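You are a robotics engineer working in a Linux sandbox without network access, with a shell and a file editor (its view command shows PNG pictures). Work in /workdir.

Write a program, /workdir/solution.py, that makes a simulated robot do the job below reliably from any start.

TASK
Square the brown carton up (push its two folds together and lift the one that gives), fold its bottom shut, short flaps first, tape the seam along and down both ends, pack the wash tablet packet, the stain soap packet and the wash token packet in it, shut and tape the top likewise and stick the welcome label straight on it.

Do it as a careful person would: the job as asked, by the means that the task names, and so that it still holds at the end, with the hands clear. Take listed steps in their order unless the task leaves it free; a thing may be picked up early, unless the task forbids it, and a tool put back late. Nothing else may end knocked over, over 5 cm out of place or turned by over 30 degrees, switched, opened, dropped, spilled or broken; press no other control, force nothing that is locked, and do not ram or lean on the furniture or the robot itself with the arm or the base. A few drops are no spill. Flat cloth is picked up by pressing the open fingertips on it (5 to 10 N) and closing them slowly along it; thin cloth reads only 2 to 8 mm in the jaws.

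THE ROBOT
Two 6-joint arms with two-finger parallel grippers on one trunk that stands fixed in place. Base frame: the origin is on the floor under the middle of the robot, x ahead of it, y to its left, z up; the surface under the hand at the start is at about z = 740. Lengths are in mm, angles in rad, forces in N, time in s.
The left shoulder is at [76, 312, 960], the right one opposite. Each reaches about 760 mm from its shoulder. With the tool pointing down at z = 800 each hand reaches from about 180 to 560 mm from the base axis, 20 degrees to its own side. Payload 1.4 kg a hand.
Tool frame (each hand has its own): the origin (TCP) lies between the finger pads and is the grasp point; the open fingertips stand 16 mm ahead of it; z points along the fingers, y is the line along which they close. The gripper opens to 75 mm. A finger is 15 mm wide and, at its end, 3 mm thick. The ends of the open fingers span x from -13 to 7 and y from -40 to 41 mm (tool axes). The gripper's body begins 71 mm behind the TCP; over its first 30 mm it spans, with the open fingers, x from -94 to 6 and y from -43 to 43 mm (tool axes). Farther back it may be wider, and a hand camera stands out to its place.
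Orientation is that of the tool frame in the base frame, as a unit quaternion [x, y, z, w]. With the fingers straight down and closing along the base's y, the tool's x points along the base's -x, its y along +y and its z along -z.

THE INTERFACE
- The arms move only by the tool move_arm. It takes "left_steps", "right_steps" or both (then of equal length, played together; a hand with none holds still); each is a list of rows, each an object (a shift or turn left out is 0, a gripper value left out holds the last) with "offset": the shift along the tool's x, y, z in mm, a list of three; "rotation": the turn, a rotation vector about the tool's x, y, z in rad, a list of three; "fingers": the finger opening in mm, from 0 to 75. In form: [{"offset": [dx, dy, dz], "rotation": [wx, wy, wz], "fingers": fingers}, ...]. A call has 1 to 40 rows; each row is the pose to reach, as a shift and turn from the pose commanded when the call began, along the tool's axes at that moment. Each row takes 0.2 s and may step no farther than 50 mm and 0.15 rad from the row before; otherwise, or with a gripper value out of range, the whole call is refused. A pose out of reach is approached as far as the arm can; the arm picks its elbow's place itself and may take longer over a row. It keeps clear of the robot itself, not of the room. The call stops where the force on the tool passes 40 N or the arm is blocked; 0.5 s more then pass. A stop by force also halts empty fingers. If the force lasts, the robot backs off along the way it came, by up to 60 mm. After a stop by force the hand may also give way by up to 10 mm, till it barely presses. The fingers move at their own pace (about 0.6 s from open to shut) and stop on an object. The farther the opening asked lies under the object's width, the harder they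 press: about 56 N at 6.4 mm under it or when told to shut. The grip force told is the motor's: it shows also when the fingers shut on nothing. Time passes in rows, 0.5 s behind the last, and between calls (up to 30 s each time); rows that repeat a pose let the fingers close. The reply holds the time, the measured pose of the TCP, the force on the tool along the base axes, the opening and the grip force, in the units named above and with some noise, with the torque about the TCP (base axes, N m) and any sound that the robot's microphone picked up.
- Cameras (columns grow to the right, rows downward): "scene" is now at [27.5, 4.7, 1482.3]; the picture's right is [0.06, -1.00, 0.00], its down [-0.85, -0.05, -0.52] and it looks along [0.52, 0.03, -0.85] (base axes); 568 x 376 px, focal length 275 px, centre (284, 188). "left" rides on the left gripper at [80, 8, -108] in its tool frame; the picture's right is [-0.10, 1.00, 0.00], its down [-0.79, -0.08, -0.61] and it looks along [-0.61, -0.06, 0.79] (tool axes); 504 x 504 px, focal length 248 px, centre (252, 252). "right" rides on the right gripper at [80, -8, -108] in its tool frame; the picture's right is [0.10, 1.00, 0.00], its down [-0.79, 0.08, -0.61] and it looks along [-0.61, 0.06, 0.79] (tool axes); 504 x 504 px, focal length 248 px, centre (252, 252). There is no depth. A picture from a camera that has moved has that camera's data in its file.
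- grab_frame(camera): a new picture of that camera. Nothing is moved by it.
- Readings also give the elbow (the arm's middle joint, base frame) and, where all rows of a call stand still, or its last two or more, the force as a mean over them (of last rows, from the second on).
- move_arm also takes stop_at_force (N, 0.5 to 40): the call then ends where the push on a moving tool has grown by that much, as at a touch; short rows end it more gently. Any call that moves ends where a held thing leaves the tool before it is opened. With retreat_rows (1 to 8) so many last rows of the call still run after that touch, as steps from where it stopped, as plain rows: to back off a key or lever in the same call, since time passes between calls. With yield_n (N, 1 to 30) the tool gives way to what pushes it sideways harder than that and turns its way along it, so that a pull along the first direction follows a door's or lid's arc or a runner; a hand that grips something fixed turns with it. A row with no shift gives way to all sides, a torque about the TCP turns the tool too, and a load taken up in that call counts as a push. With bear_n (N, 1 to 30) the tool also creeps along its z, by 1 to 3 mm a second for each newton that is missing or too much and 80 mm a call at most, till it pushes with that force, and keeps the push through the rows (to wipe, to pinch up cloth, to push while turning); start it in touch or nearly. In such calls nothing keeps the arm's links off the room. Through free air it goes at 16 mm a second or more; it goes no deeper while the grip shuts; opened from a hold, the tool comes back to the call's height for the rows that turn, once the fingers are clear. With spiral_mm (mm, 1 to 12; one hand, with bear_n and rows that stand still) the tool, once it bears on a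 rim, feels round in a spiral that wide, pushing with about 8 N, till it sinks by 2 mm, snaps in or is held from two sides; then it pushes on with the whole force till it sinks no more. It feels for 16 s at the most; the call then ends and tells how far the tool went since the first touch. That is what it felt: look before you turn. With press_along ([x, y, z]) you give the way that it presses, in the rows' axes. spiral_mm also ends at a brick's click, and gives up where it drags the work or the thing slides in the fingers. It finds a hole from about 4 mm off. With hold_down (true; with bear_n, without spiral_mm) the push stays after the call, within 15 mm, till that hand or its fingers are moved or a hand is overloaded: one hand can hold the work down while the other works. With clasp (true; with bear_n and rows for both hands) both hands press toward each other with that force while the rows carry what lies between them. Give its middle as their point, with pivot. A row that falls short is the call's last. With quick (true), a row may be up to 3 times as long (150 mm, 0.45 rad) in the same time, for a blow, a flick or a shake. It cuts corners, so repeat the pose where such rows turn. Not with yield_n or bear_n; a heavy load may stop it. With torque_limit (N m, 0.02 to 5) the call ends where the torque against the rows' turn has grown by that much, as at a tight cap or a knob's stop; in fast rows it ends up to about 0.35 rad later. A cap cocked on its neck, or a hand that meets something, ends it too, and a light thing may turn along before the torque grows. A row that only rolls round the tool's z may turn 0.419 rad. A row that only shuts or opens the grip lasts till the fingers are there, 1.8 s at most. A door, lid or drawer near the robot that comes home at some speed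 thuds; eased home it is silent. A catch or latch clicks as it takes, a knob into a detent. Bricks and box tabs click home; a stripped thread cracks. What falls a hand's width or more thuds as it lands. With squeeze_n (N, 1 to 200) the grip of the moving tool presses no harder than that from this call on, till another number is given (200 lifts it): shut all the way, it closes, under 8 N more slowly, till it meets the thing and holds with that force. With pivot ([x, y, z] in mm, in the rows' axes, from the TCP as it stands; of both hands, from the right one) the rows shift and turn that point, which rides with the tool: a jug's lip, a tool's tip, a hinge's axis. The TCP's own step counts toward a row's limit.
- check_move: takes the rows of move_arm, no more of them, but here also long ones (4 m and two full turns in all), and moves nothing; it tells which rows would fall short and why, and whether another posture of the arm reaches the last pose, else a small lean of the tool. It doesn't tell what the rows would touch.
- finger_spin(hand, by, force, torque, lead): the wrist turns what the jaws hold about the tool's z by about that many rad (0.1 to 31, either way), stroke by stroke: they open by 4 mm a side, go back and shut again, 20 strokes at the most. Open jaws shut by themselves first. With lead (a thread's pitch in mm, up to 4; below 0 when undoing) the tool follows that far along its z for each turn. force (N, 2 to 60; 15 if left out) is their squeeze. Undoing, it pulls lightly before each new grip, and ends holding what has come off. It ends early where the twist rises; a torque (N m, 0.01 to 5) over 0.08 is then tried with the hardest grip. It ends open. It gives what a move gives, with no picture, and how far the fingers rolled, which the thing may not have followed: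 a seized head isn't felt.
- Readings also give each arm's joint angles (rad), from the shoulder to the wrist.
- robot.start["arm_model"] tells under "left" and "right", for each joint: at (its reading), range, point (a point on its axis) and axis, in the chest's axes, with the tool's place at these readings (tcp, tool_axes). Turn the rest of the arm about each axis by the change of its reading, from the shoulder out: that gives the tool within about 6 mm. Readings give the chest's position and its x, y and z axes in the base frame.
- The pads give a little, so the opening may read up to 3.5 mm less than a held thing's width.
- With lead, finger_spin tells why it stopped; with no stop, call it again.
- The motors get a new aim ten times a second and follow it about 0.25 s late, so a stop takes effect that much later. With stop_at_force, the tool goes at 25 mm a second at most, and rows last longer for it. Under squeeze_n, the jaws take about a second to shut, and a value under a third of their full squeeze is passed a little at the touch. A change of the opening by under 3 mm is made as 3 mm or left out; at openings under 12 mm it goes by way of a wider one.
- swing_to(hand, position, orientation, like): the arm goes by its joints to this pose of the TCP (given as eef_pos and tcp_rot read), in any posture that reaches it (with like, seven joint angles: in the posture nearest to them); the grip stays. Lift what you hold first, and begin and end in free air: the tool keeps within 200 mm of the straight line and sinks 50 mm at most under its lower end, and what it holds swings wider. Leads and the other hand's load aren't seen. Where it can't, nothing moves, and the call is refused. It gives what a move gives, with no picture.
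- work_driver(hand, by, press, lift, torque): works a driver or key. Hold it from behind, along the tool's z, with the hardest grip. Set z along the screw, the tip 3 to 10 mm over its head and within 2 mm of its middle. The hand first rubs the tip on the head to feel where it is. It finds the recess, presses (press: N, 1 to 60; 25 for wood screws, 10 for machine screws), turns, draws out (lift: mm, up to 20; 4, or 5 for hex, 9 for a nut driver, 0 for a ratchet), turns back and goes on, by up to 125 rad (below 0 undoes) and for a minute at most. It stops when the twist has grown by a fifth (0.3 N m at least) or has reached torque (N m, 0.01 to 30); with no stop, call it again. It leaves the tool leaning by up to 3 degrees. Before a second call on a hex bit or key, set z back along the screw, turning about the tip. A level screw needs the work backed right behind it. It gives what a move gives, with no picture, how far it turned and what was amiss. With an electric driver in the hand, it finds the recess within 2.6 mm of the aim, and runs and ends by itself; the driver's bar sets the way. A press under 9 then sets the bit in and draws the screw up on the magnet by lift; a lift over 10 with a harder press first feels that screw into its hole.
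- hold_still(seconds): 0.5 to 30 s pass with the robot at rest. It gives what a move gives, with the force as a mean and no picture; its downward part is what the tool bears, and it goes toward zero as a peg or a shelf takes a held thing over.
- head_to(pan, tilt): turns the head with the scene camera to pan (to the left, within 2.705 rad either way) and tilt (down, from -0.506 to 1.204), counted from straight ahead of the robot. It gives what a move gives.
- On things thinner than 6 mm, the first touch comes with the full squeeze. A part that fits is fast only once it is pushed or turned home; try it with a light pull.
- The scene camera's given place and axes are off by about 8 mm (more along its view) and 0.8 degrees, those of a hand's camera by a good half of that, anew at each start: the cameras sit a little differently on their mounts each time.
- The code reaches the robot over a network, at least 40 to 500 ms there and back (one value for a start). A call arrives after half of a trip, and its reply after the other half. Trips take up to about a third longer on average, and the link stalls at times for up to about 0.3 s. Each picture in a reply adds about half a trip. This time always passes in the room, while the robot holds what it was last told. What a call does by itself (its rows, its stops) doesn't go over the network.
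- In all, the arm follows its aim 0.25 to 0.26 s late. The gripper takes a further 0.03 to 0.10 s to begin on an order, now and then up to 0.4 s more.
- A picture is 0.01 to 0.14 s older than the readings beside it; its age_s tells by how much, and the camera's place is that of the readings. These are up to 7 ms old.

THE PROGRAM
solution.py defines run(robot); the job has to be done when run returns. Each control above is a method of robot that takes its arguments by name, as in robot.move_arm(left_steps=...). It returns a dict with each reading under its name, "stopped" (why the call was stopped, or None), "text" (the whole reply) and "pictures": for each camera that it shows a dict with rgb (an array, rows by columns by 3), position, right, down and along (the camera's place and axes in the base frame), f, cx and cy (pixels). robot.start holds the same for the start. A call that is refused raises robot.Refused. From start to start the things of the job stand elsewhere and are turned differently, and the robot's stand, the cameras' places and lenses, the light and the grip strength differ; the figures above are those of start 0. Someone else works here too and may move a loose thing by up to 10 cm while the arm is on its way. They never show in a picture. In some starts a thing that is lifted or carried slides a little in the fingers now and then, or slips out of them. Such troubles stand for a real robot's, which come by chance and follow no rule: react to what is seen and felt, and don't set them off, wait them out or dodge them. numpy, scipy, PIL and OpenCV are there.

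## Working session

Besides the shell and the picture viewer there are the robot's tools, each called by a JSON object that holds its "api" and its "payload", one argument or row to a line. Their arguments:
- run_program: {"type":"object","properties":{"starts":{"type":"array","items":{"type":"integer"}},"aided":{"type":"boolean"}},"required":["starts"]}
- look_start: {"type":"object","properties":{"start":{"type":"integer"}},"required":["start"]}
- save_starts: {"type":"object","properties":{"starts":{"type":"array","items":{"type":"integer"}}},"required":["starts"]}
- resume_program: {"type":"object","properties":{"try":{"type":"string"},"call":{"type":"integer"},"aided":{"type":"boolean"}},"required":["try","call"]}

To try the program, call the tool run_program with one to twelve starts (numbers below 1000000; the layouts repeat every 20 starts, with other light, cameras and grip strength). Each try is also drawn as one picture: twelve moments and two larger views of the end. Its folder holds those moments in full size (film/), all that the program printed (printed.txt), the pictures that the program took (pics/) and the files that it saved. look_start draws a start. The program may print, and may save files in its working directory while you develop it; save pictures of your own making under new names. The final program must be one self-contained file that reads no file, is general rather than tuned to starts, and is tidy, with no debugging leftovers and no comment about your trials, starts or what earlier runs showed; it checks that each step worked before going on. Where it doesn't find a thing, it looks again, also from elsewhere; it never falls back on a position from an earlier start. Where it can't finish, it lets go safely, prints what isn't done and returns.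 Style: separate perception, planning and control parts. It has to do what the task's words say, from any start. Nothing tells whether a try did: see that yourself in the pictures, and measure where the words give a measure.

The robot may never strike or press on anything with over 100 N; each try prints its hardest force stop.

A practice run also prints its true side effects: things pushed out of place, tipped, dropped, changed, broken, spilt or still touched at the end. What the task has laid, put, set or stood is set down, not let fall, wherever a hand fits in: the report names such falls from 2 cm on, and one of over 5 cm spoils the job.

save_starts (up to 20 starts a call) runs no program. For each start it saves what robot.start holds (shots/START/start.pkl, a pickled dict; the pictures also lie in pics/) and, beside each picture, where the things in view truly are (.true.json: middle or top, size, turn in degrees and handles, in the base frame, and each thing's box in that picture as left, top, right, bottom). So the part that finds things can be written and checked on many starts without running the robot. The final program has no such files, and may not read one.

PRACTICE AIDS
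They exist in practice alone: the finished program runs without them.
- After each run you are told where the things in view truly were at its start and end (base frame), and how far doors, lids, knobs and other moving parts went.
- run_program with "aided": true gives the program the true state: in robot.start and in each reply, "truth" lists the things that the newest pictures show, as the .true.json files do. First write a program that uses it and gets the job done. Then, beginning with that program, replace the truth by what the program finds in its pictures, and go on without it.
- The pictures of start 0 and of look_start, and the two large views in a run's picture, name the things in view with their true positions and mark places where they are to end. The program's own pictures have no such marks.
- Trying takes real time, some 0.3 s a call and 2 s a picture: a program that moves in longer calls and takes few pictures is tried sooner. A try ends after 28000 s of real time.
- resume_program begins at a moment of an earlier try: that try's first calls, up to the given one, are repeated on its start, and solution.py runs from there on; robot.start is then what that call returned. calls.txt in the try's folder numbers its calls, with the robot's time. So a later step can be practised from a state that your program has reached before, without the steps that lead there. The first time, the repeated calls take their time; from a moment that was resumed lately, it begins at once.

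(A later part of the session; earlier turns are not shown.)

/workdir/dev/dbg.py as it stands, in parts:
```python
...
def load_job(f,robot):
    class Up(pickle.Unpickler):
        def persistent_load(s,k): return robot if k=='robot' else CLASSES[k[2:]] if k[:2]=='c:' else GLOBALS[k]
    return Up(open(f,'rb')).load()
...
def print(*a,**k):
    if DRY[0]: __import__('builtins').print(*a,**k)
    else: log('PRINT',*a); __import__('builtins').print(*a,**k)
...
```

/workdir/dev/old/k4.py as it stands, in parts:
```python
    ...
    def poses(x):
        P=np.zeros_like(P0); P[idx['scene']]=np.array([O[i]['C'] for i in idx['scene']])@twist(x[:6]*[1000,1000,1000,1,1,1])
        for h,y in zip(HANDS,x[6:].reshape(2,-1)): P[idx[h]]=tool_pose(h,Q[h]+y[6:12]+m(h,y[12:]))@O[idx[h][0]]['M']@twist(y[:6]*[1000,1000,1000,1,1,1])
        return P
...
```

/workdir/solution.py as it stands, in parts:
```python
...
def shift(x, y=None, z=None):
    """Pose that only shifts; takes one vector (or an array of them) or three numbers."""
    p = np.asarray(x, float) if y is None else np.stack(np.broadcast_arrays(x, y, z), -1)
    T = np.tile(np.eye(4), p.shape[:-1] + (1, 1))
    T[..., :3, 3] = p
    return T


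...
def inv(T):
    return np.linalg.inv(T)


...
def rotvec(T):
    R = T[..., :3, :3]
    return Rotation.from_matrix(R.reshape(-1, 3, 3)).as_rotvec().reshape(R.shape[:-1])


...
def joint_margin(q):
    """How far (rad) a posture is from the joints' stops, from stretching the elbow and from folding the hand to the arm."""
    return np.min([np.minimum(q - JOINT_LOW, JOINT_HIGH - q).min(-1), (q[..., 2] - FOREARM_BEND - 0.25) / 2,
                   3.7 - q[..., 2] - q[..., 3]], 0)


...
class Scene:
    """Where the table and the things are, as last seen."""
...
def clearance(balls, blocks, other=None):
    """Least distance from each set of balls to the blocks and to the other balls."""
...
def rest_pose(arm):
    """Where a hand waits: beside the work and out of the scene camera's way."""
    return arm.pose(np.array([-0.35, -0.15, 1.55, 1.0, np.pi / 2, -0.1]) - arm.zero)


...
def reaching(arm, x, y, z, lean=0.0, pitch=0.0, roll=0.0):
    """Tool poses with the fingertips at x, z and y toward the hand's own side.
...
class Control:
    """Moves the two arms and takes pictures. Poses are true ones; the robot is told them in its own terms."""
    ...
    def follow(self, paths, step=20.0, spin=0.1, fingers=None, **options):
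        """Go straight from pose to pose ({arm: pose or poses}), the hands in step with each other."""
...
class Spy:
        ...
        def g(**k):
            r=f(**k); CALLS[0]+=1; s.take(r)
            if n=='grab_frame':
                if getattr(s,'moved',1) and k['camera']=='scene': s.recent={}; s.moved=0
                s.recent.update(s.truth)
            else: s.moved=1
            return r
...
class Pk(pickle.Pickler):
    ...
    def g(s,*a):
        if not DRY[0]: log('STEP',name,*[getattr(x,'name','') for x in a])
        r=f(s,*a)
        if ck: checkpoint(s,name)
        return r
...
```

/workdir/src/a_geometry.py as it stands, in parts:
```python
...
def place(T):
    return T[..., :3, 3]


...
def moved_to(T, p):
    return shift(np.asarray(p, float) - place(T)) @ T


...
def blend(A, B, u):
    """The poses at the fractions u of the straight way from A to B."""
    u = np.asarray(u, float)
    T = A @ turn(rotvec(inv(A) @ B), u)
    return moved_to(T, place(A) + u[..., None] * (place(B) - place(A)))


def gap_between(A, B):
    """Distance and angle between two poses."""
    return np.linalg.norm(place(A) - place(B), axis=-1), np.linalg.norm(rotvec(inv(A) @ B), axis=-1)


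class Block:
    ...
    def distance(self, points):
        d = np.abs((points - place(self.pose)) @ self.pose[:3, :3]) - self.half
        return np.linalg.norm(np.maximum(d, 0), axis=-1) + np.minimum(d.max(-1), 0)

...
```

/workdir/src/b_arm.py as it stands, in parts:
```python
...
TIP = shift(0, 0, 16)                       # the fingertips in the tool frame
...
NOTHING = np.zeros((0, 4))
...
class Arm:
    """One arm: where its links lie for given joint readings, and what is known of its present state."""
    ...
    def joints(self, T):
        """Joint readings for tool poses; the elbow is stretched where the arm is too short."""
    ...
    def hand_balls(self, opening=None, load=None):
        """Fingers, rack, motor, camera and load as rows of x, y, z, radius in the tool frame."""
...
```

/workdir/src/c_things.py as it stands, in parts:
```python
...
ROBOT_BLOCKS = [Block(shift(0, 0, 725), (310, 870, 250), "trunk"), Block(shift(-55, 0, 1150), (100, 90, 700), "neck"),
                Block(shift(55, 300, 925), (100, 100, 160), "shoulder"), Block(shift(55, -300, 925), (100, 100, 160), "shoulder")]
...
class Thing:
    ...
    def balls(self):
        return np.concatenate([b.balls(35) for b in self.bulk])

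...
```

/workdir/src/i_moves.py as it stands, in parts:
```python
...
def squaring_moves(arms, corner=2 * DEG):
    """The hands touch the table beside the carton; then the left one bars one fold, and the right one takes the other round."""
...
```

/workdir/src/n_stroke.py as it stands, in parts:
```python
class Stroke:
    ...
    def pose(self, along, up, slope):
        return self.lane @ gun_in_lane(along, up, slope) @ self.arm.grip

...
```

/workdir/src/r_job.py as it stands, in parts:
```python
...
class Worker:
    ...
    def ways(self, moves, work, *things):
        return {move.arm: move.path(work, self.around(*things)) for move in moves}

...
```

View /tmp/a.png

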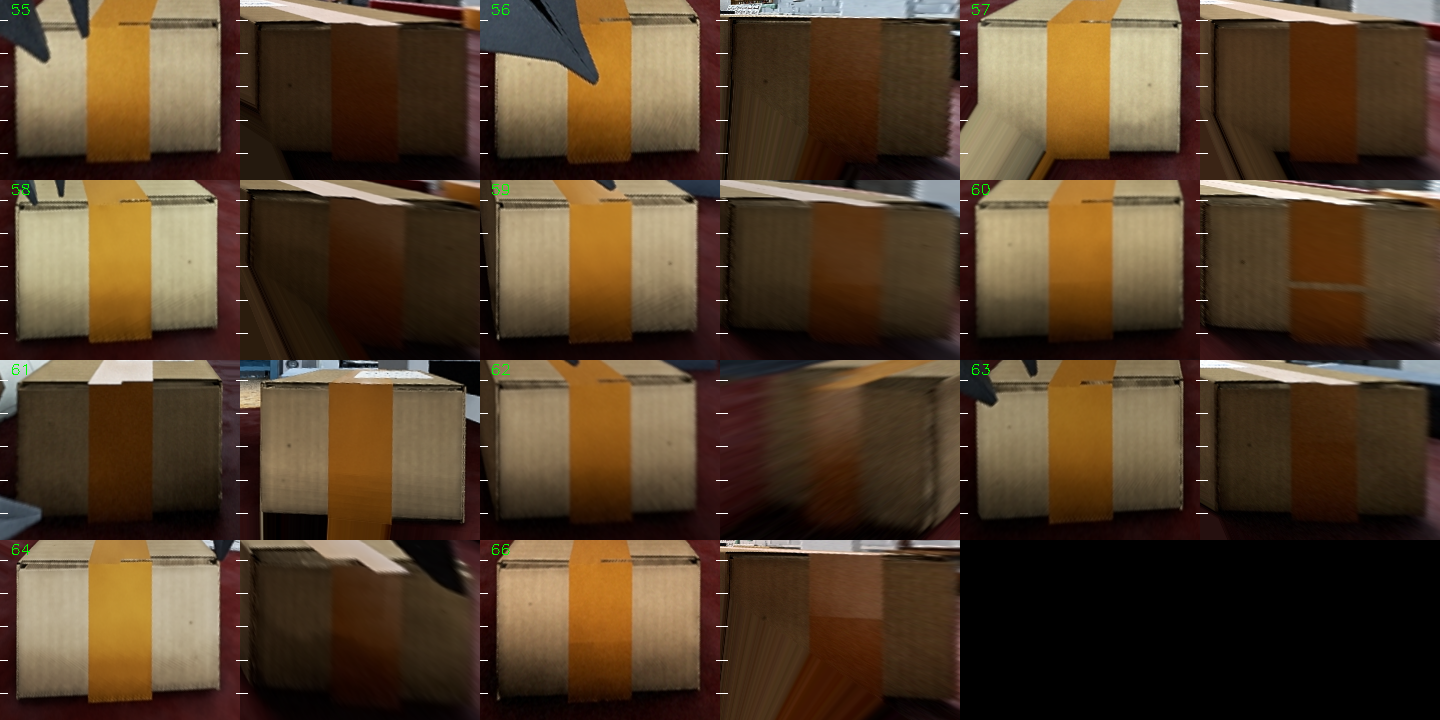

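```bash
cd /workdir/dev; sed -n "147,215p" ../runs/113_start65/log.txt | grep -v "^      box" | cut -c1-200 | awk '!/^   #1(2[6-9]|3[0-2])/' | head -48; sed -n 1,24p ../src/i_moves.py; cat ../src/b_arm.py | sed -n 1,131p
```

```text
   #133 t239 r [ 298 -302 1007] lag [ 1  0 -3] F [3 0 1] w 0.0 m0.18
   #134 t241 l [ 312  300 1013] lag [-1 -1 -2] F [ 0  0 -1] w 0.0 m0.23
STANCE lying [2. 0. 0. 0. 0.] [297  -8 -89] (array([287.7,  -8.2, 746.4]), np.float64(-0.0))
STEP slide_flat
CK slide_flat 138
STEP lift_fold
   #139 t250 l [295 194 800] lag [1 1 0] F [-2  0  1] w 0.0 m0.56
   #140 t252 r [ 281 -210  802] lag [ 2 -1  2] F [-2  0  1] w 0.0 m0.76
SEE #143 carton 1.78 [292  -8 -89] [2 0 0 0 0] err [4.6 0.2 0.3] z746 W2 
   #144 t256 l [292 194 773] lag [ 4  1 33] F [0 1 0] w 0.0 m0.52
   #144 t256 r [ 278 -209  768] lag [ 2  1 28] F [-1  0  0] w 0.0 m0.73
   HALT left hand out of reach, approached as far as the arm can: row 4 (row 4: the arm would meet the robot's body; short by 7.0 mm and 0.0 rad) gap 90
RAISE a move ended early: left hand out of reach, approached as far as the arm can: row 4 (row 4: the arm would meet the robot's body; short by 7.0 mm and 0.0 rad) follow:1824 < lift_fold:2292 < squar
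PRINT Trouble (square the carton up): a move ended early: left hand out of reach, approached as far as the arm can: row 4 (row 4: the arm would meet the robot's body; short by 7.0 mm and 0.0 rad).
STEP recover
   #145 t257 l [291 193 772] lag [-1  0 -1] F [ 1 -1  1] w 20.0 m0.52
   #146 t259 l [285 209 808] lag [-4 -1 -3] F [ 2  0 -1] w 20.0 m0.56
   #147 t260 r [ 278 -209  768] lag [ 0 -1  0] F [-1  0  1] w 20.0 m0.73
   #148 t262 r [ 277 -224  805] lag [-1  1 -2] F [0 0 0] w 20.0 m0.71
   #150 t265 l [ 314  301 1013] lag [ 0 -1 -2] F [ 1 -1  0] w 20.0 m0.23
   #152 t268 r [ 298 -302 1008] lag [ 0  0 -3] F [ 1  1 -3] w 20.0 m0.18
SEE #155 carton 1.95 [297  -8 -89] [2 0 0 0 0] err [ 9.3  0.1 -0.2] z746 W2 
STEP slide_flat
CK slide_flat 157
STEP lift_fold
   #158 t274 l [295 193 802] lag [1 1 2] F [0 0 1] w 0.0 m0.56
   #159 t277 r [ 281 -209  802] lag [1 0 2] F [ 1 -1  1] w 0.0 m0.76
SEE #162 carton 1.79 [292  -8 -89] [2 0 0 0 0] err [ 4.4 -0.1  0.3] z746 W2 
   #163 t280 l [293 192 773] lag [ 5  0 33] F [0 1 1] w 0.0 m0.53
   #163 t280 r [ 279 -209  768] lag [ 3  1 28] F [-1  1  1] w 0.0 m0.73
   HALT left hand out of reach, approached as far as the arm can: row 4 (row 4: the arm would meet the robot's body; short by 5.0 mm and 0.0 rad) gap 90
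RAISE a move ended early: left hand out of reach, approached as far as the arm can: row 4 (row 4: the arm would meet the robot's body; short by 5.0 mm and 0.0 rad) follow:1824 < lift_fold:2292 < squar
PRINT Trouble (square the carton up): a move ended early: left hand out of reach, approached as far as the arm can: row 4 (row 4: the arm would meet the robot's body; short by 5.0 mm and 0.0 rad).
STEP recover
   #164 t282 l [292 193 772] lag [-1  1 -1] F [1 0 1] w 20.0 m0.52
   #165 t283 l [287 210 808] lag [-3  2 -3] F [ 0 -1 -1] w 20.0 m0.56
   #166 t285 r [ 278 -210  767] lag [-1 -1 -1] F [-1  0  0] w 20.0 m0.73
   #167 t286 r [ 277 -224  805] lag [-2  1 -2] F [0 1 0] w 20.0 m0.71
   #169 t290 l [ 312  302 1013] lag [-1  1 -3] F [1 0 0] w 20.0 m0.21
   #171 t293 r [ 297 -301 1008] lag [ 0  0 -3] F [2 1 1] w 20.0 m0.17
SEE #174 carton 1.91 [297  -8 -89] [2 0 0 0 0] err [ 9.3  0.3 -0.3] z746 W2 
STEP slide_flat
CK slide_flat 176
STEP lift_fold
   #177 t299 l [297 194 802] lag [3 1 2] F [0 1 1] w 0.0 m0.57
   #178 t301 r [ 280 -210  801] lag [ 1 -1  1] F [-2  1  2] w 0.0 m0.75
# ======================================================================================================================
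# Planning: the hands' paths in each step
#
# They are given in a frame of the work whose x points away from the robot and whose z points up.
# ======================================================================================================================

PACKING_DEPTH = 17.0
ACROSS = turn(EZ, np.pi / 2)        # that frame, from the frame of a carton whose seam runs from left to right
GROUND = Block(shift(0, 0, -50), (2000, 2000, 100))


def grid(*axes):
    """All combinations of some lists of numbers, as one column (ways x 1) for each list."""
    return [column.reshape(-1, 1) for column in np.meshgrid(*[np.asarray(a, float) for a in axes], indexing="ij")]


def reaching(arm, x, y, z, lean=0.0, pitch=0.0, roll=0.0):
    """Tool poses with the fingertips at x, z and y toward the hand's own side.

    The hand leans out to that side and back toward the robot, and rolls about its fingers; angles are in degrees.
    """
    return (shift(x, arm.side * np.asarray(y), z) @ turn(EY, -np.asarray(pitch) * DEG) @ turn(EX, -arm.side * np.asarray(lean) * DEG)
            @ DOWN @ turn(EZ, arm.side * np.asarray(roll) * DEG) @ inv(TIP))

# ======================================================================================================================
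# Models: the arms
# ======================================================================================================================

DOWN = turn(EY, np.pi)
TIP = shift(0, 0, 16)                       # the fingertips in the tool frame
WRIST = np.array([-44, 0, -166.3])          # where the last two axes meet, in the tool frame
UPPER_ARM, FOREARM, FOREARM_BEND, WRIST_LINK = 264.0, np.hypot(245, 60), np.arctan2(60, 245), 74.0
JOINT_LOW = np.array([-2.583, -1.536, 0.035, -1.536, 0.035, -2.059])
JOINT_HIGH = np.array([3.019, 2.059, 3.054, 1.536, 3.107, 2.059])
JOINT_STIFFNESS = np.array([80, 80, 80, 10, 10, 10]) * 1000.0      # N mm / rad
OPEN = 75.0
NOTHING = np.zeros((0, 4))


def joint_margin(q):
    """How far (rad) a posture is from the joints' stops, from stretching the elbow and from folding the hand to the arm."""
    return np.min([np.minimum(q - JOINT_LOW, JOINT_HIGH - q).min(-1), (q[..., 2] - FOREARM_BEND - 0.25) / 2,
                   3.7 - q[..., 2] - q[..., 3]], 0)


def within_limits(q, margin=0.02):
    q = np.clip(q, JOINT_LOW + margin, JOINT_HIGH - margin)
    q[..., 2] = np.maximum(q[..., 2], FOREARM_BEND + 0.15 + 3 * margin)
    return q


def finger_balls(opening):
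    """Points on the two wedge-shaped fingers, in the tool frame."""
    level, back, thick = [-45, -42, -32, -27, -20, -5, 16], [-98, -98, -68, -58, -45, -28, -7], [36, 34, 28, 25, 20, 10, 3]
    rows = []
    for z in (16, 8, 0, -8, -17, -26, -34, -42):
        x0, t = np.interp(z, level, back), np.interp(z, level, thick)
        for x in np.linspace(x0, 7, int((7 - x0) / 20) + 2):
            rows += [(x, s * (opening / 2 + y), z, 0) for s in (-1, 1) for y in ((0, t) if opening > 8 else (t,))]
    return np.array(rows)


class Arm:
    """One arm: where its links lie for given joint readings, and what is known of its present state."""
    holding, grip = None, HERE      # the thing in its fingers, and the tool's pose in that thing's frame

    def __init__(self, name):
        self.name, self.side = name, 1 if name == "left" else -1
        self.base, self.zero = shift(60, 300 * self.side, 960), np.zeros(6)     # zero: true joint angles less readings
        self.camera = np.eye(4)                                                 # the hand's camera in the tool frame
        self.q, self.width, self.other = np.zeros(6), OPEN, None

    def links(self, q):
        """Frames at the six joints and at the TCP."""
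        s, q = self.side, np.moveaxis(q + self.zero, -1, 0)
        steps = [self.base @ turn(EZ, -s * q[0]), shift(20, 0, 0) @ turn(EY, q[1]),
                 shift(0, 0, UPPER_ARM) @ turn(EY, q[2] - np.pi / 2), shift(245, 0, 60) @ turn(EY, q[3] - np.pi / 2),
                 shift(0, 0, -WRIST_LINK) @ turn(EX, s * (q[4] - np.pi / 2)), turn(EZ, s * q[5]), DOWN @ shift(-WRIST)]
        return list(itertools.accumulate(steps, np.matmul))

    def pose(self, q=None):
        return self.links(self.q if q is None else q)[-1]

    def tip(self):
        return place(self.pose() @ TIP)

    def joints(self, T):
        """Joint readings for tool poses; the elbow is stretched where the arm is too short."""
        T = inv(self.base) @ T
        w = carry(T, WRIST)
        azimuth = np.arctan2(w[..., 1], w[..., 0])
        R = turn(EZ, -azimuth) @ T @ DOWN
        sway = np.arcsin(np.clip(-R[..., 1, 2], -1, 1))
        pitch, roll = np.arctan2(R[..., 0, 2], R[..., 2, 2]), np.arctan2(R[..., 1, 0], R[..., 1, 1])
        out = np.hypot(w[..., 0], w[..., 1]) - 20 + WRIST_LINK * np.sin(pitch)
        up = w[..., 2] + WRIST_LINK * np.cos(pitch)
        bend = np.arccos(np.clip((out ** 2 + up ** 2 - UPPER_ARM ** 2 - FOREARM ** 2) / (2 * UPPER_ARM * FOREARM), -1, 1))
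        shoulder = np.arctan2(out, up) - np.arctan2(FOREARM * np.sin(bend), UPPER_ARM + FOREARM * np.cos(bend))
        elbow, s = bend + FOREARM_BEND, self.side
        return np.stack([-s * azimuth, shoulder, elbow, wrap(pitch + np.pi - shoulder - elbow),
                         s * sway + np.pi / 2, s * roll], -1) - self.zero

    def emptied(self):
        """Whether what it should hold has slipped out of its fingers."""
        return self.holding is not None and self.width < self.holding.width - 7

    def margin(self, T):
        return joint_margin(self.joints(T))

    def strain(self, q, force, at):
        """By how much the soft joints give while the tool point `at` exerts the force."""
        links, s = self.links(q), self.side
        axes = np.stack([L[..., :3, :3] @ a for L, a in zip(links, [-s * EZ, EY, EY, EY, s * EX, s * EZ])], -2)
        levers = carry(links[6], at)[..., None, :] - np.stack([place(L) for L in links[:6]], -2)
        return np.sum(axes * np.cross(levers, np.asarray(force, float)[..., None, :]), -1) / JOINT_STIFFNESS

    def sag(self, q):
        """By how much the joints give under the weight of what the hand holds."""
        return self.strain(q, self.holding.weight * EZ, place(inv(self.grip))) if self.holding else 0.0

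    def pressing(self, T, force, at=place(TIP)):
        """The command under which the arm rests at T while its tool point `at` exerts the force."""
        q = self.joints(T)
        return self.pose(q + self.strain(q, force, at))

    def hand_balls(self, opening=None, load=None):
        """Fingers, rack, motor, camera and load as rows of x, y, z, radius in the tool frame."""
        opening = self.width if opening is None else opening
        if load is None:
            load = carry_balls(inv(self.grip), self.holding.hull()) if self.holding else NOTHING
        half = 31 + 0.375 * opening
        rack = [(x, y, -58, 16) for x in np.linspace(-82, -9, 4) for y in np.linspace(-half, half, 5)]
        body = [(x, y, -86, 16) for x in (-78, -44, -10) for y in (-26, 0, 26)]
        motor = [(-44, 0, z, 31) for z in np.linspace(-100, -170, 4)]
        camera = [(x, 8 * self.side, z, r) for x, z, r in ((84, -120, 22), (56, -112, 14), (32, -104, 14), (10, -100, 14))]
        return np.r_[finger_balls(opening), rack + body + motor + camera, load]

    def balls(self, q=None, hand=None):
        """Hand, wrist, forearm and upper arm in a posture, as balls in the base frame."""
        links = self.links(self.q if q is None else q)
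        upper = np.array([(0, 0, z, 40) for z in (165, 215)], float)
        forearm = np.array([(x, 0, 60 * min(1, x / 70), 36) for x in (0, 60, 120, 180, 245)])
        wrist = np.array([(0, 0, 0, 42), (35, 0, -40, 34), (50, 0, -74, 33), (78, 0, -74, 33)], float)
        return np.concatenate([carry_balls(links[6], self.hand_balls() if hand is None else hand),
                               carry_balls(links[3], wrist), carry_balls(links[2], forearm), carry_balls(links[1], upper)], -2)

    def hiding(self):
        """Balls that cover all of the arm that may be in a camera's way."""
        links, balls = self.links(self.q), self.balls()
        upper = np.array([(0, 0, z, 44) for z in np.linspace(-20, UPPER_ARM, 8)])
        fore = np.array([(x, 0, 60 * min(1, x / 70), 40) for x in (30, 90, 150, 210)])
        balls[:, 3] = np.maximum(balls[:, 3] + 4, 11)
        return np.r_[balls, carry_balls(links[1], upper), carry_balls(links[2], fore)]
```

```bash
cd /workdir/dev; grep -c "robot's body" ../runs/1[01]*/log.txt | grep -v ":0"; ls *.py | tr '\n' ' '; cat ../src/h_planning.py | sed -n 1,150p
```

```text
../runs/107_start32/log.txt:5
../runs/109_start45/log.txt:3
../runs/112_start52/log.txt:2
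../runs/113_start65/log.txt:12
base.py c1.py crop.py dbg.py e1.py e2.py ed.py extra.py g1.py g2.py k1.py k2.py lay.py mont.py p1.py p2.py p3.py p4.py pv.py sq_stats.py t.py t9.py t_ae.py t_as.py t_cal.py t_cast.py t_cl.py t_dr.py t_fg.py t_find.py t_fl.py t_fl2.py t_fo.py t_g4.py t_g47.py t_g5.py t_g6.py t_g7.py t_g8.py t_g9.py t_gap.py t_gap2.py t_gap3.py t_gg.py t_gun.py t_gun2.py t_gun3.py t_in.py t_l41.py t_lall.py t_lb.py t_lb2.py t_lf.py t_lf2.py t_lf3.py t_lo.py t_pl.py t_pl2.py t_rg.py t_sg.py t_sq.py t_st.py t_su.py t_te.py t_tip.py t_tok.py t_yel.py v1.py v2.py v3.py v4.py v5.py v6.py v7.py v8.py v9.py x0.py x1.py x_ends.py # ======================================================================================================================
# Planning
# ======================================================================================================================


HOPELESS = -1.8        # moves are marked from 1 (easy) down; at this mark one is not tried


class Scene:
    """Where the table and the things are, as last seen."""

    def __init__(self):
        self.table, self.poses = None, {}
        self.unseen = [Block(shift(600, 0, 780), (800, 1400, 80)), Block(shift(800, 100, 870), (460, 700, 280))] + self.sides(-480, 460)

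    @staticmethod
    def sides(right, left):
        """Nothing is known of the room beside the table, so the arms keep out of it."""
        return [Block(shift(0, y, 1000), (700, 200, 2000), "room") for y in (right - 190, left + 190)]

    def blocks(self, without=()):
        """All that the arms must keep off, but for some things or the table."""
        things = [b for thing, pose in self.poses.items() if thing not in without for b in thing.blocks(pose)]
        return things + self.unseen + [b.grown(8) for b in ROBOT_BLOCKS] + ([] if "table" in without else [TABLE_BLOCK])

    def outlines(self, without=()):
        return [b for thing, pose in self.poses.items() if thing not in without for b in thing.outline(pose)]


def clearance(balls, blocks, other=None):
    """Least distance from each set of balls to the blocks and to the other balls."""
    least = np.full(balls.shape[:-2], 200.0)
    low, high = balls[..., :3].reshape(-1, 3).min(0) - 100, balls[..., :3].reshape(-1, 3).max(0) + 100
    for block in blocks:
        corners = block.corners()
        if (corners.max(0) > low).all() and (corners.min(0) < high).all():
            least = np.minimum(least, (block.distance(balls[..., :3]) - balls[..., 3]).min(-1))
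    if other is not None:
        least = np.minimum(least, ball_gap(balls, other))
    return least


def ball_gap(a, b, enough=90.0):
    """Least distance from each set of balls in a to the balls b, as far as it is less than enough."""
    gaps = np.full(a.shape[:-1], enough + a[..., 3].max())
    for radius in np.unique(b[:, 3]):
        centres = KDTree(b[b[:, 3] == radius, :3], balanced_tree=False)
        gaps = np.minimum(gaps, centres.query(a[..., :3], distance_upper_bound=gaps.max() + radius)[0] - radius)
    return (gaps - a[..., 3]).min(-1)


def orientations(axis, cone, step=10 * DEG, rolls=24):
    """Tool orientations whose z lies within a cone round an axis, and the angle of each from that axis."""
    base = frame(np.zeros(3), axis, EX if abs(unit(axis)[0]) < 0.9 else EY)
    found, tilts = [], []
    for tilt in np.arange(0, cone + 1e-6, step):
        for way in np.linspace(0, 2 * np.pi, max(1, int(2 * np.pi * np.sin(tilt) / step)), endpoint=False):
            found.append(base @ turn((np.cos(way), np.sin(way), 0), tilt) @ turn(EZ, np.arange(rolls) * 2 * np.pi / rolls))
            tilts += [tilt] * rolls
    return np.concatenate(found), np.array(tilts)


class Move:
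    """The paths (ways x poses, in the frame of the work) by which a hand can do its part in a step, each with a cost."""

    def __init__(self, arm, paths, cost=0.0, opening=0.0, load=NOTHING, room=15.0, meanwhile=None, push=0.0):
        self.arm, self.paths, self.room = arm, np.reshape(paths, (-1,) + np.shape(paths)[-3:]), room
        self.opening = opening
        self.push = push                # the force with which the hand presses down at the path's end
        self.meanwhile = meanwhile      # a move of the other hand, with one way, that this one has to leave room for
        self.cost = np.broadcast_to(cost, np.shape(paths)[:-3]).ravel()
        self.hand, self.bare = arm.hand_balls(opening, load), arm.hand_balls(opening, NOTHING)
        self.stout = np.r_[self.bare[:, 3] > 0, np.zeros(len(load), bool)]      # all but fingers and load

    def within(self, T):
        """The same move, for a frame in which its own frame is T."""
        move = copy.copy(self)
        move.paths, move.meanwhile = T @ self.paths, self.meanwhile and self.meanwhile.within(T)
        return move

    def balls(self, path):
        return self.arm.balls(self.arm.joints(path), self.hand).reshape(-1, 4)

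    def claimed(self, work):
        """The balls of its first way, with the margin that the robot keeps between its own arms."""
        q = self.arm.joints(work @ self.paths[0])
        return np.concatenate([self.arm.balls(q, self.hand), self.arm.balls(q, self.bare) + [0, 0, 0, 42]], 1).reshape(-1, 4)

    def clear_of(self, blocks, least=3.0):
        """Drop the ways on which the hand, but for its fingertips, meets blocks that go with the work."""
        body = self.hand[(self.hand[:, 2] < -10) & (self.hand[:, 2] > -200)]
        keep = clearance(carry_balls(self.paths, body), blocks).min(1) > least
        self.paths, self.cost = self.paths[keep], self.cost[keep]
        return self

    def ease(self, work):
        """Postures for a place of the work (or for many), and a mark up to 1 for each way by its reach and cost."""
        q = self.arm.joints(work[..., None, None, :, :] @ self.paths)
        margin = np.where(np.abs(np.diff(q, axis=-2)).max((-1, -2), initial=0) > 1.6, -1, joint_margin(q).min(-1))
        return q, np.minimum(margin / 0.3, 1) - self.cost - 3 * (margin < 0.02)

    def best(self, work, blocks, other=None, beat=-np.inf):
        """Mark and number of the best way, with clearance taken into account; ways that can't beat a mark are skipped."""
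        q, bound = self.ease(work)
        other = self.meanwhile.claimed(work) if self.meanwhile else other
        order, found = np.argsort(-bound), (-np.inf, 0)
        for i in range(0, len(order), 8):
            batch = order[i:i + 8]
            if max(found[0], beat) >= bound[batch[0]]:
                break
            found = max(found, *zip(bound[batch] + self.crowded(q[batch], blocks, other), batch))
        return found

    def crowded(self, q, blocks, other=None):
        """What some ways, given by their postures, lose for want of room. The robot also checks the posture that it is told."""
        if self.push:
            q = np.concatenate([q, q[:, -1:] + self.arm.strain(q[:, -1:], -self.push * EZ, place(TIP))], 1)
        balls = self.arm.balls(q, self.hand)
        stout = np.r_[self.stout, np.ones(balls.shape[-2] - len(self.stout), bool)]
        gap = np.minimum(clearance(balls, blocks, other), (balls[..., 2] - balls[..., 3])[..., stout].min(-1) - TABLE + 4).min(1)
        return crowding(gap, self.room)

    def also_at(self, work, blocks):
        """Charge each way with how hard it is at another place of the work."""
        q, marks = self.ease(work)
        self.cost = (1 - marks - self.crowded(q, blocks)) / 2
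        self.cost[self.cost > 1] = np.inf
        return self

    def path(self, work, blocks, other=None):
        mark, way = self.best(work, blocks, other, HOPELESS)
        if mark <= HOPELESS:
            raise Trouble("the %s hand has no posture for the step" % self.arm.name)
        return work @ self.paths[way]


def crowding(gap, room):
    """What a mark loses by too small a clearance."""
    return -1.5 * np.clip(1 - gap / room, 0, 3) ** 2 - 2 * (gap < 0)


def best_station(stations, cost, moves, blocks, getting_there=None):
    """Of many places for the work, the one where the hardest of some moves is easiest. Returns its mark and number.

    The likeliest places are also marked by `getting_there`.
    """
    bound = -np.asarray(cost, float) + 1
    for move in moves:
        hopeful = np.flatnonzero(bound > HOPELESS)
        for some in np.array_split(hopeful, 1 + len(hopeful) * move.paths[..., 0, 0].size // 100000) if len(hopeful) else []:
```

```bash
cd /workdir/dev; head -c 600 k1.py; echo; head -c 500 t_gap3.py; echo; ls ../runs/113_start65/ck*; grep -n "robot's body" -B2 ../runs/107_start32/log.txt ../runs/109_start45/log.txt | grep -v "RAISE\|PRINT" | cut -c1-220; cat > t_b1.py <<'E'
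from base import *
job=load_job(glob.glob('/workdir/runs/113_start65/ck_slide_flat_138*')[0],None)[0]
c=job.carton; P=job.scene.poses[c]; P=moved_to(P,[292,-8,740])
paths=job.ways(squaring_moves(job.arms),P,c)
print('station',place(job.stations.flat))
for a,p in paths.items():
  for f in (0,.44,1):
    q=a.joints(blend(p[0],p[1],f)); n=job.control.nominal[a]
    B=n.balls(q,n.hand_balls(0,NOTHING))
    print(a.name,f,q.round(2),place(n.pose(q)@TIP).round())
    for b in ROBOT_BLOCKS:
        d=b.distance(B[:,:3])-B[:,3]; k=d.argmin()
        if d[k]<70: print('   ',b.name,d[k].round(),B[k].round())
E
python3 t_b1.py
```

```text
exec(open('/workdir/dev/base.py').read())
R=[]
for st in map(int,sys.argv[1:]):
    d,arms=survey_data(st); V=views_of(d,arms); t0=time.time()
    cam,err,share=calibrate(V['scene'][:1],{a:V[a.name] for a in arms},{a:[s['q'][a.name] for s in d['shots'] if s['cam']==a.name] for a in arms})
    new=[adjusted(a,err[a]) for a in arms]; tips=[finger_apexes(V[a.name],a) for a in arms]; t1=time.time()-t0
    V=views_of(d,new,cam); B=true_blocks(d['truth']); out=[]; c=shift(450,50,750)
    for n in V:
        x,H,f=fit_outline(V[n],lambda x:(B,[c@twist(x)@inv(c)@v.pose for v in V[n]]),[8,8,8,.015,.015
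from base import *
job=load_job('/workdir/runs/093_start15/ck_fetch_gun_401.pkl',None)[0]; L,R=job.arms
M=closing_moves(job.arms)
for stance in ('on flaps','on bottom'):
  box=Carton(stance,90); print(stance)
  for yaw in (-30,-25,-20,-15,-10):
    for X in (390,420):
      row=''
      for Y in (-10,20,50,80):
        P=flat_pose(X,Y,TABLE,yaw*DEG)@box.middle()
        ms=[m.best(P,ROBOT_BLOCKS)[0] for m in M]
        row+=' | %5.2f %5.2f %5.2f'%(min(ms[:2]+ms[4:]),*ms[2:4])
      print(yaw,X,r
../runs/113_start65/ck_1-find_49.pkl
../runs/113_start65/ck_2-make_91.pkl
../runs/113_start65/ck_slide_flat_104.pkl
../runs/113_start65/ck_slide_flat_138.pkl
../runs/113_start65/ck_slide_flat_157.pkl
../runs/113_start65/ck_slide_flat_176.pkl
../runs/113_start65/ck_slide_flat_195.pkl
../runs/107_start32/log.txt-47-   #50 t101 l [192 311 813] lag [9 1 3] F [1 0 1] w 0.0 m0.42
../runs/107_start32/log.txt-48-      box [ 410  106 -101] z747 tilt0 up90 W2 
../runs/107_start32/log.txt:49:   HALT left hand out of reach, approached as far as the arm can: row 12 (row 12: the arm would meet the robot's body; short by 8.0 mm and 0.035 rad) gap 90
--
../runs/107_start32/log.txt-173-   #133 t204 r [ 300 -273  747] lag [ 25 -39 -23] F [ -1 -11  -1] w 0.0 m0.69
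../runs/107_start32/log.txt-174-      box [319 -87 -88] z747 tilt0 up90 W2 
../runs/107_start32/log.txt:175:   HALT right hand out of reach, approached as far as the arm can: row 2 (row 2: the arm would meet the robot's body; short by 5.0 mm and 0.017 rad) gap 90
--
../runs/109_start45/log.txt-192-   #147 t242 r [ 285 -176  747] lag [  9 -26 -19] F [  1 -10  -1] w 0.0 m0.59
../runs/109_start45/log.txt-193-      box [294   4 -89] z746 tilt0 up90 W2 
../runs/109_start45/log.txt:194:   HALT left hand out of reach, approached as far as the arm can: row 1 (row 1: the arm would meet the robot's body; short by 3.0 mm and 0.017 rad) gap 90
station [314.  15. 740.]
left 0 [-0.   0.3  2.4  0.5  0.9  0. ] [281. 191. 801.]
    trunk 45.0 [196. 281. 903.  22.]
    shoulder 69.0 [196. 281. 903.  22.]
left 0.44 [-0.   0.4  2.4  0.4  0.9  0. ] [281. 191. 774.]
    trunk 27.0 [197. 281. 876.  22.]
    shoulder 70.0 [197. 281. 876.  22.]
left 1 [-0.   0.6  2.4  0.2  0.9  0. ] [281. 191. 740.]
    trunk 20.0 [197. 281. 842.  22.]
    shoulder 70.0 [197. 281. 842.  22.]
right 0 [-0.1  0.3  2.3  0.6  0.9 -0.1] [ 267. -206.  809.]
    trunk 51.0 [ 191. -300.  913.   22.]
    shoulder 64.0 [ 191. -300.  913.   22.]
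right 0.44 [-0.1  0.5  2.3  0.5  0.9 -0.1] [ 267. -206.  782.]
    trunk 29.0 [ 191. -301.  886.   22.]
    shoulder 64.0 [ 191. -301.  886.   22.]
right 1 [-0.1  0.6  2.4  0.4  0.9 -0.1] [ 267. -206.  748.]
    trunk 14.0 [ 191. -301.  853.   22.]
    shoulder 64.0 [ 191. -301.  853.   22.]
```

```bash
cd /workdir/dev; cat > p5.py <<'E'
def run(robot):
    import pickle
    c=Control(robot,Scene()); rng=np.random.default_rng(0); out=[]
    for arm in c.arms:
        c.follow({arm:arm.pose(np.linspace(arm.q,arm.joints(rest_pose(arm)),30))},40)
    for n in range(360):
        arm=c.arms[n%2]
        while True:
            R=reaching(arm,0,0,0,rng.uniform(-15,55),rng.uniform(-20,45),rng.choice([0,0,1])*rng.uniform(-110,110))
            y=arm.side*rng.uniform(0,480); z=rng.uniform(742,900)
            a=shift(rng.uniform(330,400),y,z+rng.choice([0,80])); b=shift(rng.uniform(120,200),y,z)
            P=blend(a,b,np.linspace(0,1,37))@R
            q=arm.joints(P); B=arm.balls(q); g=clearance(B,ROBOT_BLOCKS)
            k=np.flatnonzero(g<-12)
            if len(k) and g[0]>55 and joint_margin(q[:k[0]+1]).min()>0.08: P=P[:k[0]+1]; break
        rel=inv(arm.pose(c.told[arm]))@P
        try: r=robot.check_move(**{arm.name+'_steps':[dict(offset=p.tolist(),rotation=w.tolist()) for p,w in zip(place(rel),rotvec(rel))]})
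        except robot.Refused as e: print('refused',e); continue
        out.append((arm.name,P,arm.width,r['text']))
        if n<3: print(r['text'][:700])
    pickle.dump(out,open('probe.pkl','wb'))
E
cat /workdir/src/[a-y]_*.py p5.py > ../solution.py
```

```text
(no output)
```

{"api": "run_program", "payload": {
  "starts": [5],
  "aided": true
}}

```text
start 5: the program ran to its end; ended at 152 s after 362 calls; force stops 0; side effects: none; picture: runs/114_start5/film.png
truly, at the start (base frame, mm): brown carton middle [345.0, 70.0, 742.0], turned -90.0 degrees; wash tablet packet middle [429.0, 314.0, 758.0], turned -83.0 degrees; brown carton inside top [300.0, 70.0, 818.0], turned -90.0 degrees; stain soap packet middle [321.0, 269.0, 755.0], turned 101.0 degrees; wash token packet middle [545.0, 335.0, 755.0], turned 8.0 degrees; welcome label middle [440.0, -285.0, 815.0], turned -90.0 degrees; brown carton back bottom flap middle [256.0, -80.0, 751.0], turned to 0.0 degrees (shut 90.0, open 0.0); brown carton back wall middle [345.0, -80.0, 751.0], turned to 178.0 degrees (shut 90.0, open 0.0); brown carton front bottom flap middle [256.0, 70.0, 742.0], turned to 0.0 degrees (shut 90.0, open 0.0); brown carton left bottom flap middle [260.0, 105.0, 748.0], turned to 0.0 degrees (shut 90.0, open 0.0); brown carton left wall middle [345.0, 105.0, 748.0], turned to 2.0 degrees (shut 90.0, open 0.0); brown carton back top flap middle [434.0, -80.0, 751.0], turned to 0.0 degrees (shut 90.0, open 0.0); brown carton front top flap middle [434.0, 70.0, 742.0], turned to 0.0 degrees (shut 90.0, open 0.0); brown carton left top flap middle [430.0, 105.0, 748.0], turned to 0.0 degrees (shut 90.0, open 0.0); label feeder middle [466.0, -285.0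, 777.0], turned -90.0 degrees; leaflet middle [684.0, 50.0, 873.0], turned -90.0 degrees
truly, at the end (base frame, mm): brown carton middle [345.0, 70.0, 742.0], turned -90.0 degrees; wash tablet packet middle [429.0, 314.0, 758.0], turned -83.0 degrees; brown carton inside top [300.0, 70.0, 818.0], turned -90.0 degrees; stain soap packet middle [321.0, 269.0, 755.0], turned 101.0 degrees; wash token packet middle [545.0, 335.0, 755.0], turned 8.0 degrees; welcome label middle [440.0, -285.0, 815.0], turned -90.0 degrees; red tape gun middle [354.0, -438.0, 769.0], turned -2.0 degrees; label feeder middle [466.0, -285.0, 777.0], turned -90.0 degrees
truly, parts that move: brown carton back bottom flap turns from 90 (shut) to 0 (open) degrees: 0 at the start, 0 to 0 on the way, 0 at the end; brown carton back wall turns from 90 (shut) to 0 (open) degrees: 178 at the start, 178 to 178 on the way, 178 at the end; brown carton front bottom flap turns from 90 (shut) to 0 (open) degrees: 0 at the start, 0 to 0 on the way, 0 at the end; brown carton left bottom flap turns from 90 (shut) to 0 (open) degrees: 0 at the start, 0 to 0 on the way, 0 at the end; brown carton left wall turns from 90 (shut) to 0 (open) degrees: 2 at the start, 2 to 2 on the way, 2 at the end; brown carton back top flap turns from 90 (shut) to 0 (open) degrees: 0 at the start, 0 to 0 on the way, 0 at the end; brown carton front top flap turns from 90 (shut) to 0 (open) degrees: 0 at the start, 0 to 0 on the way, 0 at the end; brown carton left top flap turns from 90 (shut) to 0 (open) degrees: 0 at the start, 0 to 0 on the way, 0 at the end
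left hand would fall short: row 24, 25, 26 (row 24: the arm would meet the robot's body; short by 10.0 mm and 0.0 rad; no clear posture reaches the last pose from here; it does with the tool turned by [0.14, 0.489, -0.157] rad about the base axes)
right hand would fall short: row 18, 19, 20 (row 18: the arm would meet the robot's body; short by 9.0 mm and 0.0 rad; no clear posture reaches the last pose from here; it does with the tool turned by [-0.052, 0.192, 0.175] rad about the base axes)
left hand would fall short: row 23, 24, 25 (row 23: the arm would meet the robot's body; short by 5.0 mm and 0.0 rad; no clear posture reaches the last pose from here; it does with the tool turned by [0.087, 0.524, -0.017] rad about the base axes)
```

```bash
cd /workdir/dev; cat > t_b2.py <<'E'
from base import *
D=pickle.load(open('/workdir/runs/114_start5/probe.pkl','rb')); A={'left':Arm('left'),'right':Arm('right')}; rows=[]
for name,P,w,t in D:
    a=A[name]; m=re.search(r"\(row (\d+): ([^;]*); short by ([\d.]+) mm",t)
    if not m: rows.append((name,None,P[-1],w)); continue
    if 'body' not in m[2] or int(m[1])==1: continue
    k=int(m[1])-1; d=gap_between(P[k-1],P[k])[0]; T=blend(P[k],P[k-1],min(1,float(m[3])/d))
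    rows.append((name,1,T,w))
print(len(D),len(rows),sum(r[1] is None for r in rows))
out=[]
for name,hit,T,w in rows:
    a=A[name]; q=a.joints(T); B=a.balls(q,a.hand_balls(w,NOTHING)); n=len(a.hand_balls(w,NOTHING))
    d=np.array([b.distance(B[:,:3])-B[:,3] for b in ROBOT_BLOCKS]); i,k=np.unravel_index(d.argmin(),d.shape)
    part='finger' if B[k,3]==0 else 'cam' if n-4<=k<n else 'hand' if k<n else 'arm'
    out.append((part,ROBOT_BLOCKS[i].name,hit or 0,d.min(),*B[k]))
import collections
G=collections.defaultdict(list)
for o in out: G[o[:3]].append(o[3:])
for k,v in G.items():
    v=np.array(v); print(k,len(v),np.percentile(v[:,0],[0,10,50,90,100]).round())
v=np.array(G['cam','trunk',1]); v=v[np.argsort(v[:,3])]
print(v[::4].round())
pickle.dump(rows,open('/tmp/rows.pkl','wb'))
E
python3 t_b2.py
```

```text
360 360 16
('hand', 'trunk', 1) 35 [-4. -3.  4.  9. 11.]
('cam', 'trunk', 1) 90 [-0.  1.  4.  6. 12.]
('cam', 'shoulder', 1) 122 [-13.  -9.   2.  14.  19.]
('finger', 'trunk', 1) 97 [-12.  -1.   8.  11.  12.]
('cam', 'shoulder', 0) 12 [-15. -15. -14. -13. -12.]
('cam', 'neck', 0) 2 [-14. -14. -14. -14. -14.]
('cam', 'trunk', 0) 1 [-19. -19. -19. -19. -19.]
('finger', 'trunk', 0) 1 [-13. -13. -13. -13. -13.]
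[[   3.  180.  238.  802.   22.]
 [   3.  151. -452.  818.   14.]
 [   4.  181.  315.  825.   22.]
 [   4.  181. -116.  826.   22.]
 [   7.  184. -317.  832.   22.]
 [   3.  180.  -96.  839.   22.]
 [   2.  179.  232.  842.   22.]
 [   4.  159. -453.  845.   14.]
 [   4.  181. -314.  853.   22.]
 [   6.  182. -165.  857.   22.]
 [   6.  181.   47.  860.   22.]
 [   3.  176.  324.  863.   22.]
 [   4.  177.  -77.  864.   22.]
 [   5.  177.  420.  866.   22.]
 [   5.  176.   50.  867.   22.]
 [   1.  162. -227.  872.   22.]
 [   4.  168.  119.  873.   22.]
 [   4.  166.  273.  873.   22.]
 [   2.  154. -285.  874.   22.]
 [   3.  149.   -3.  875.   22.]
 [   6.  167. -378.  875.   22.]
 [   5.  154. -304.  877.   22.]
 [   9.   98.  404.  881.   22.]]
```

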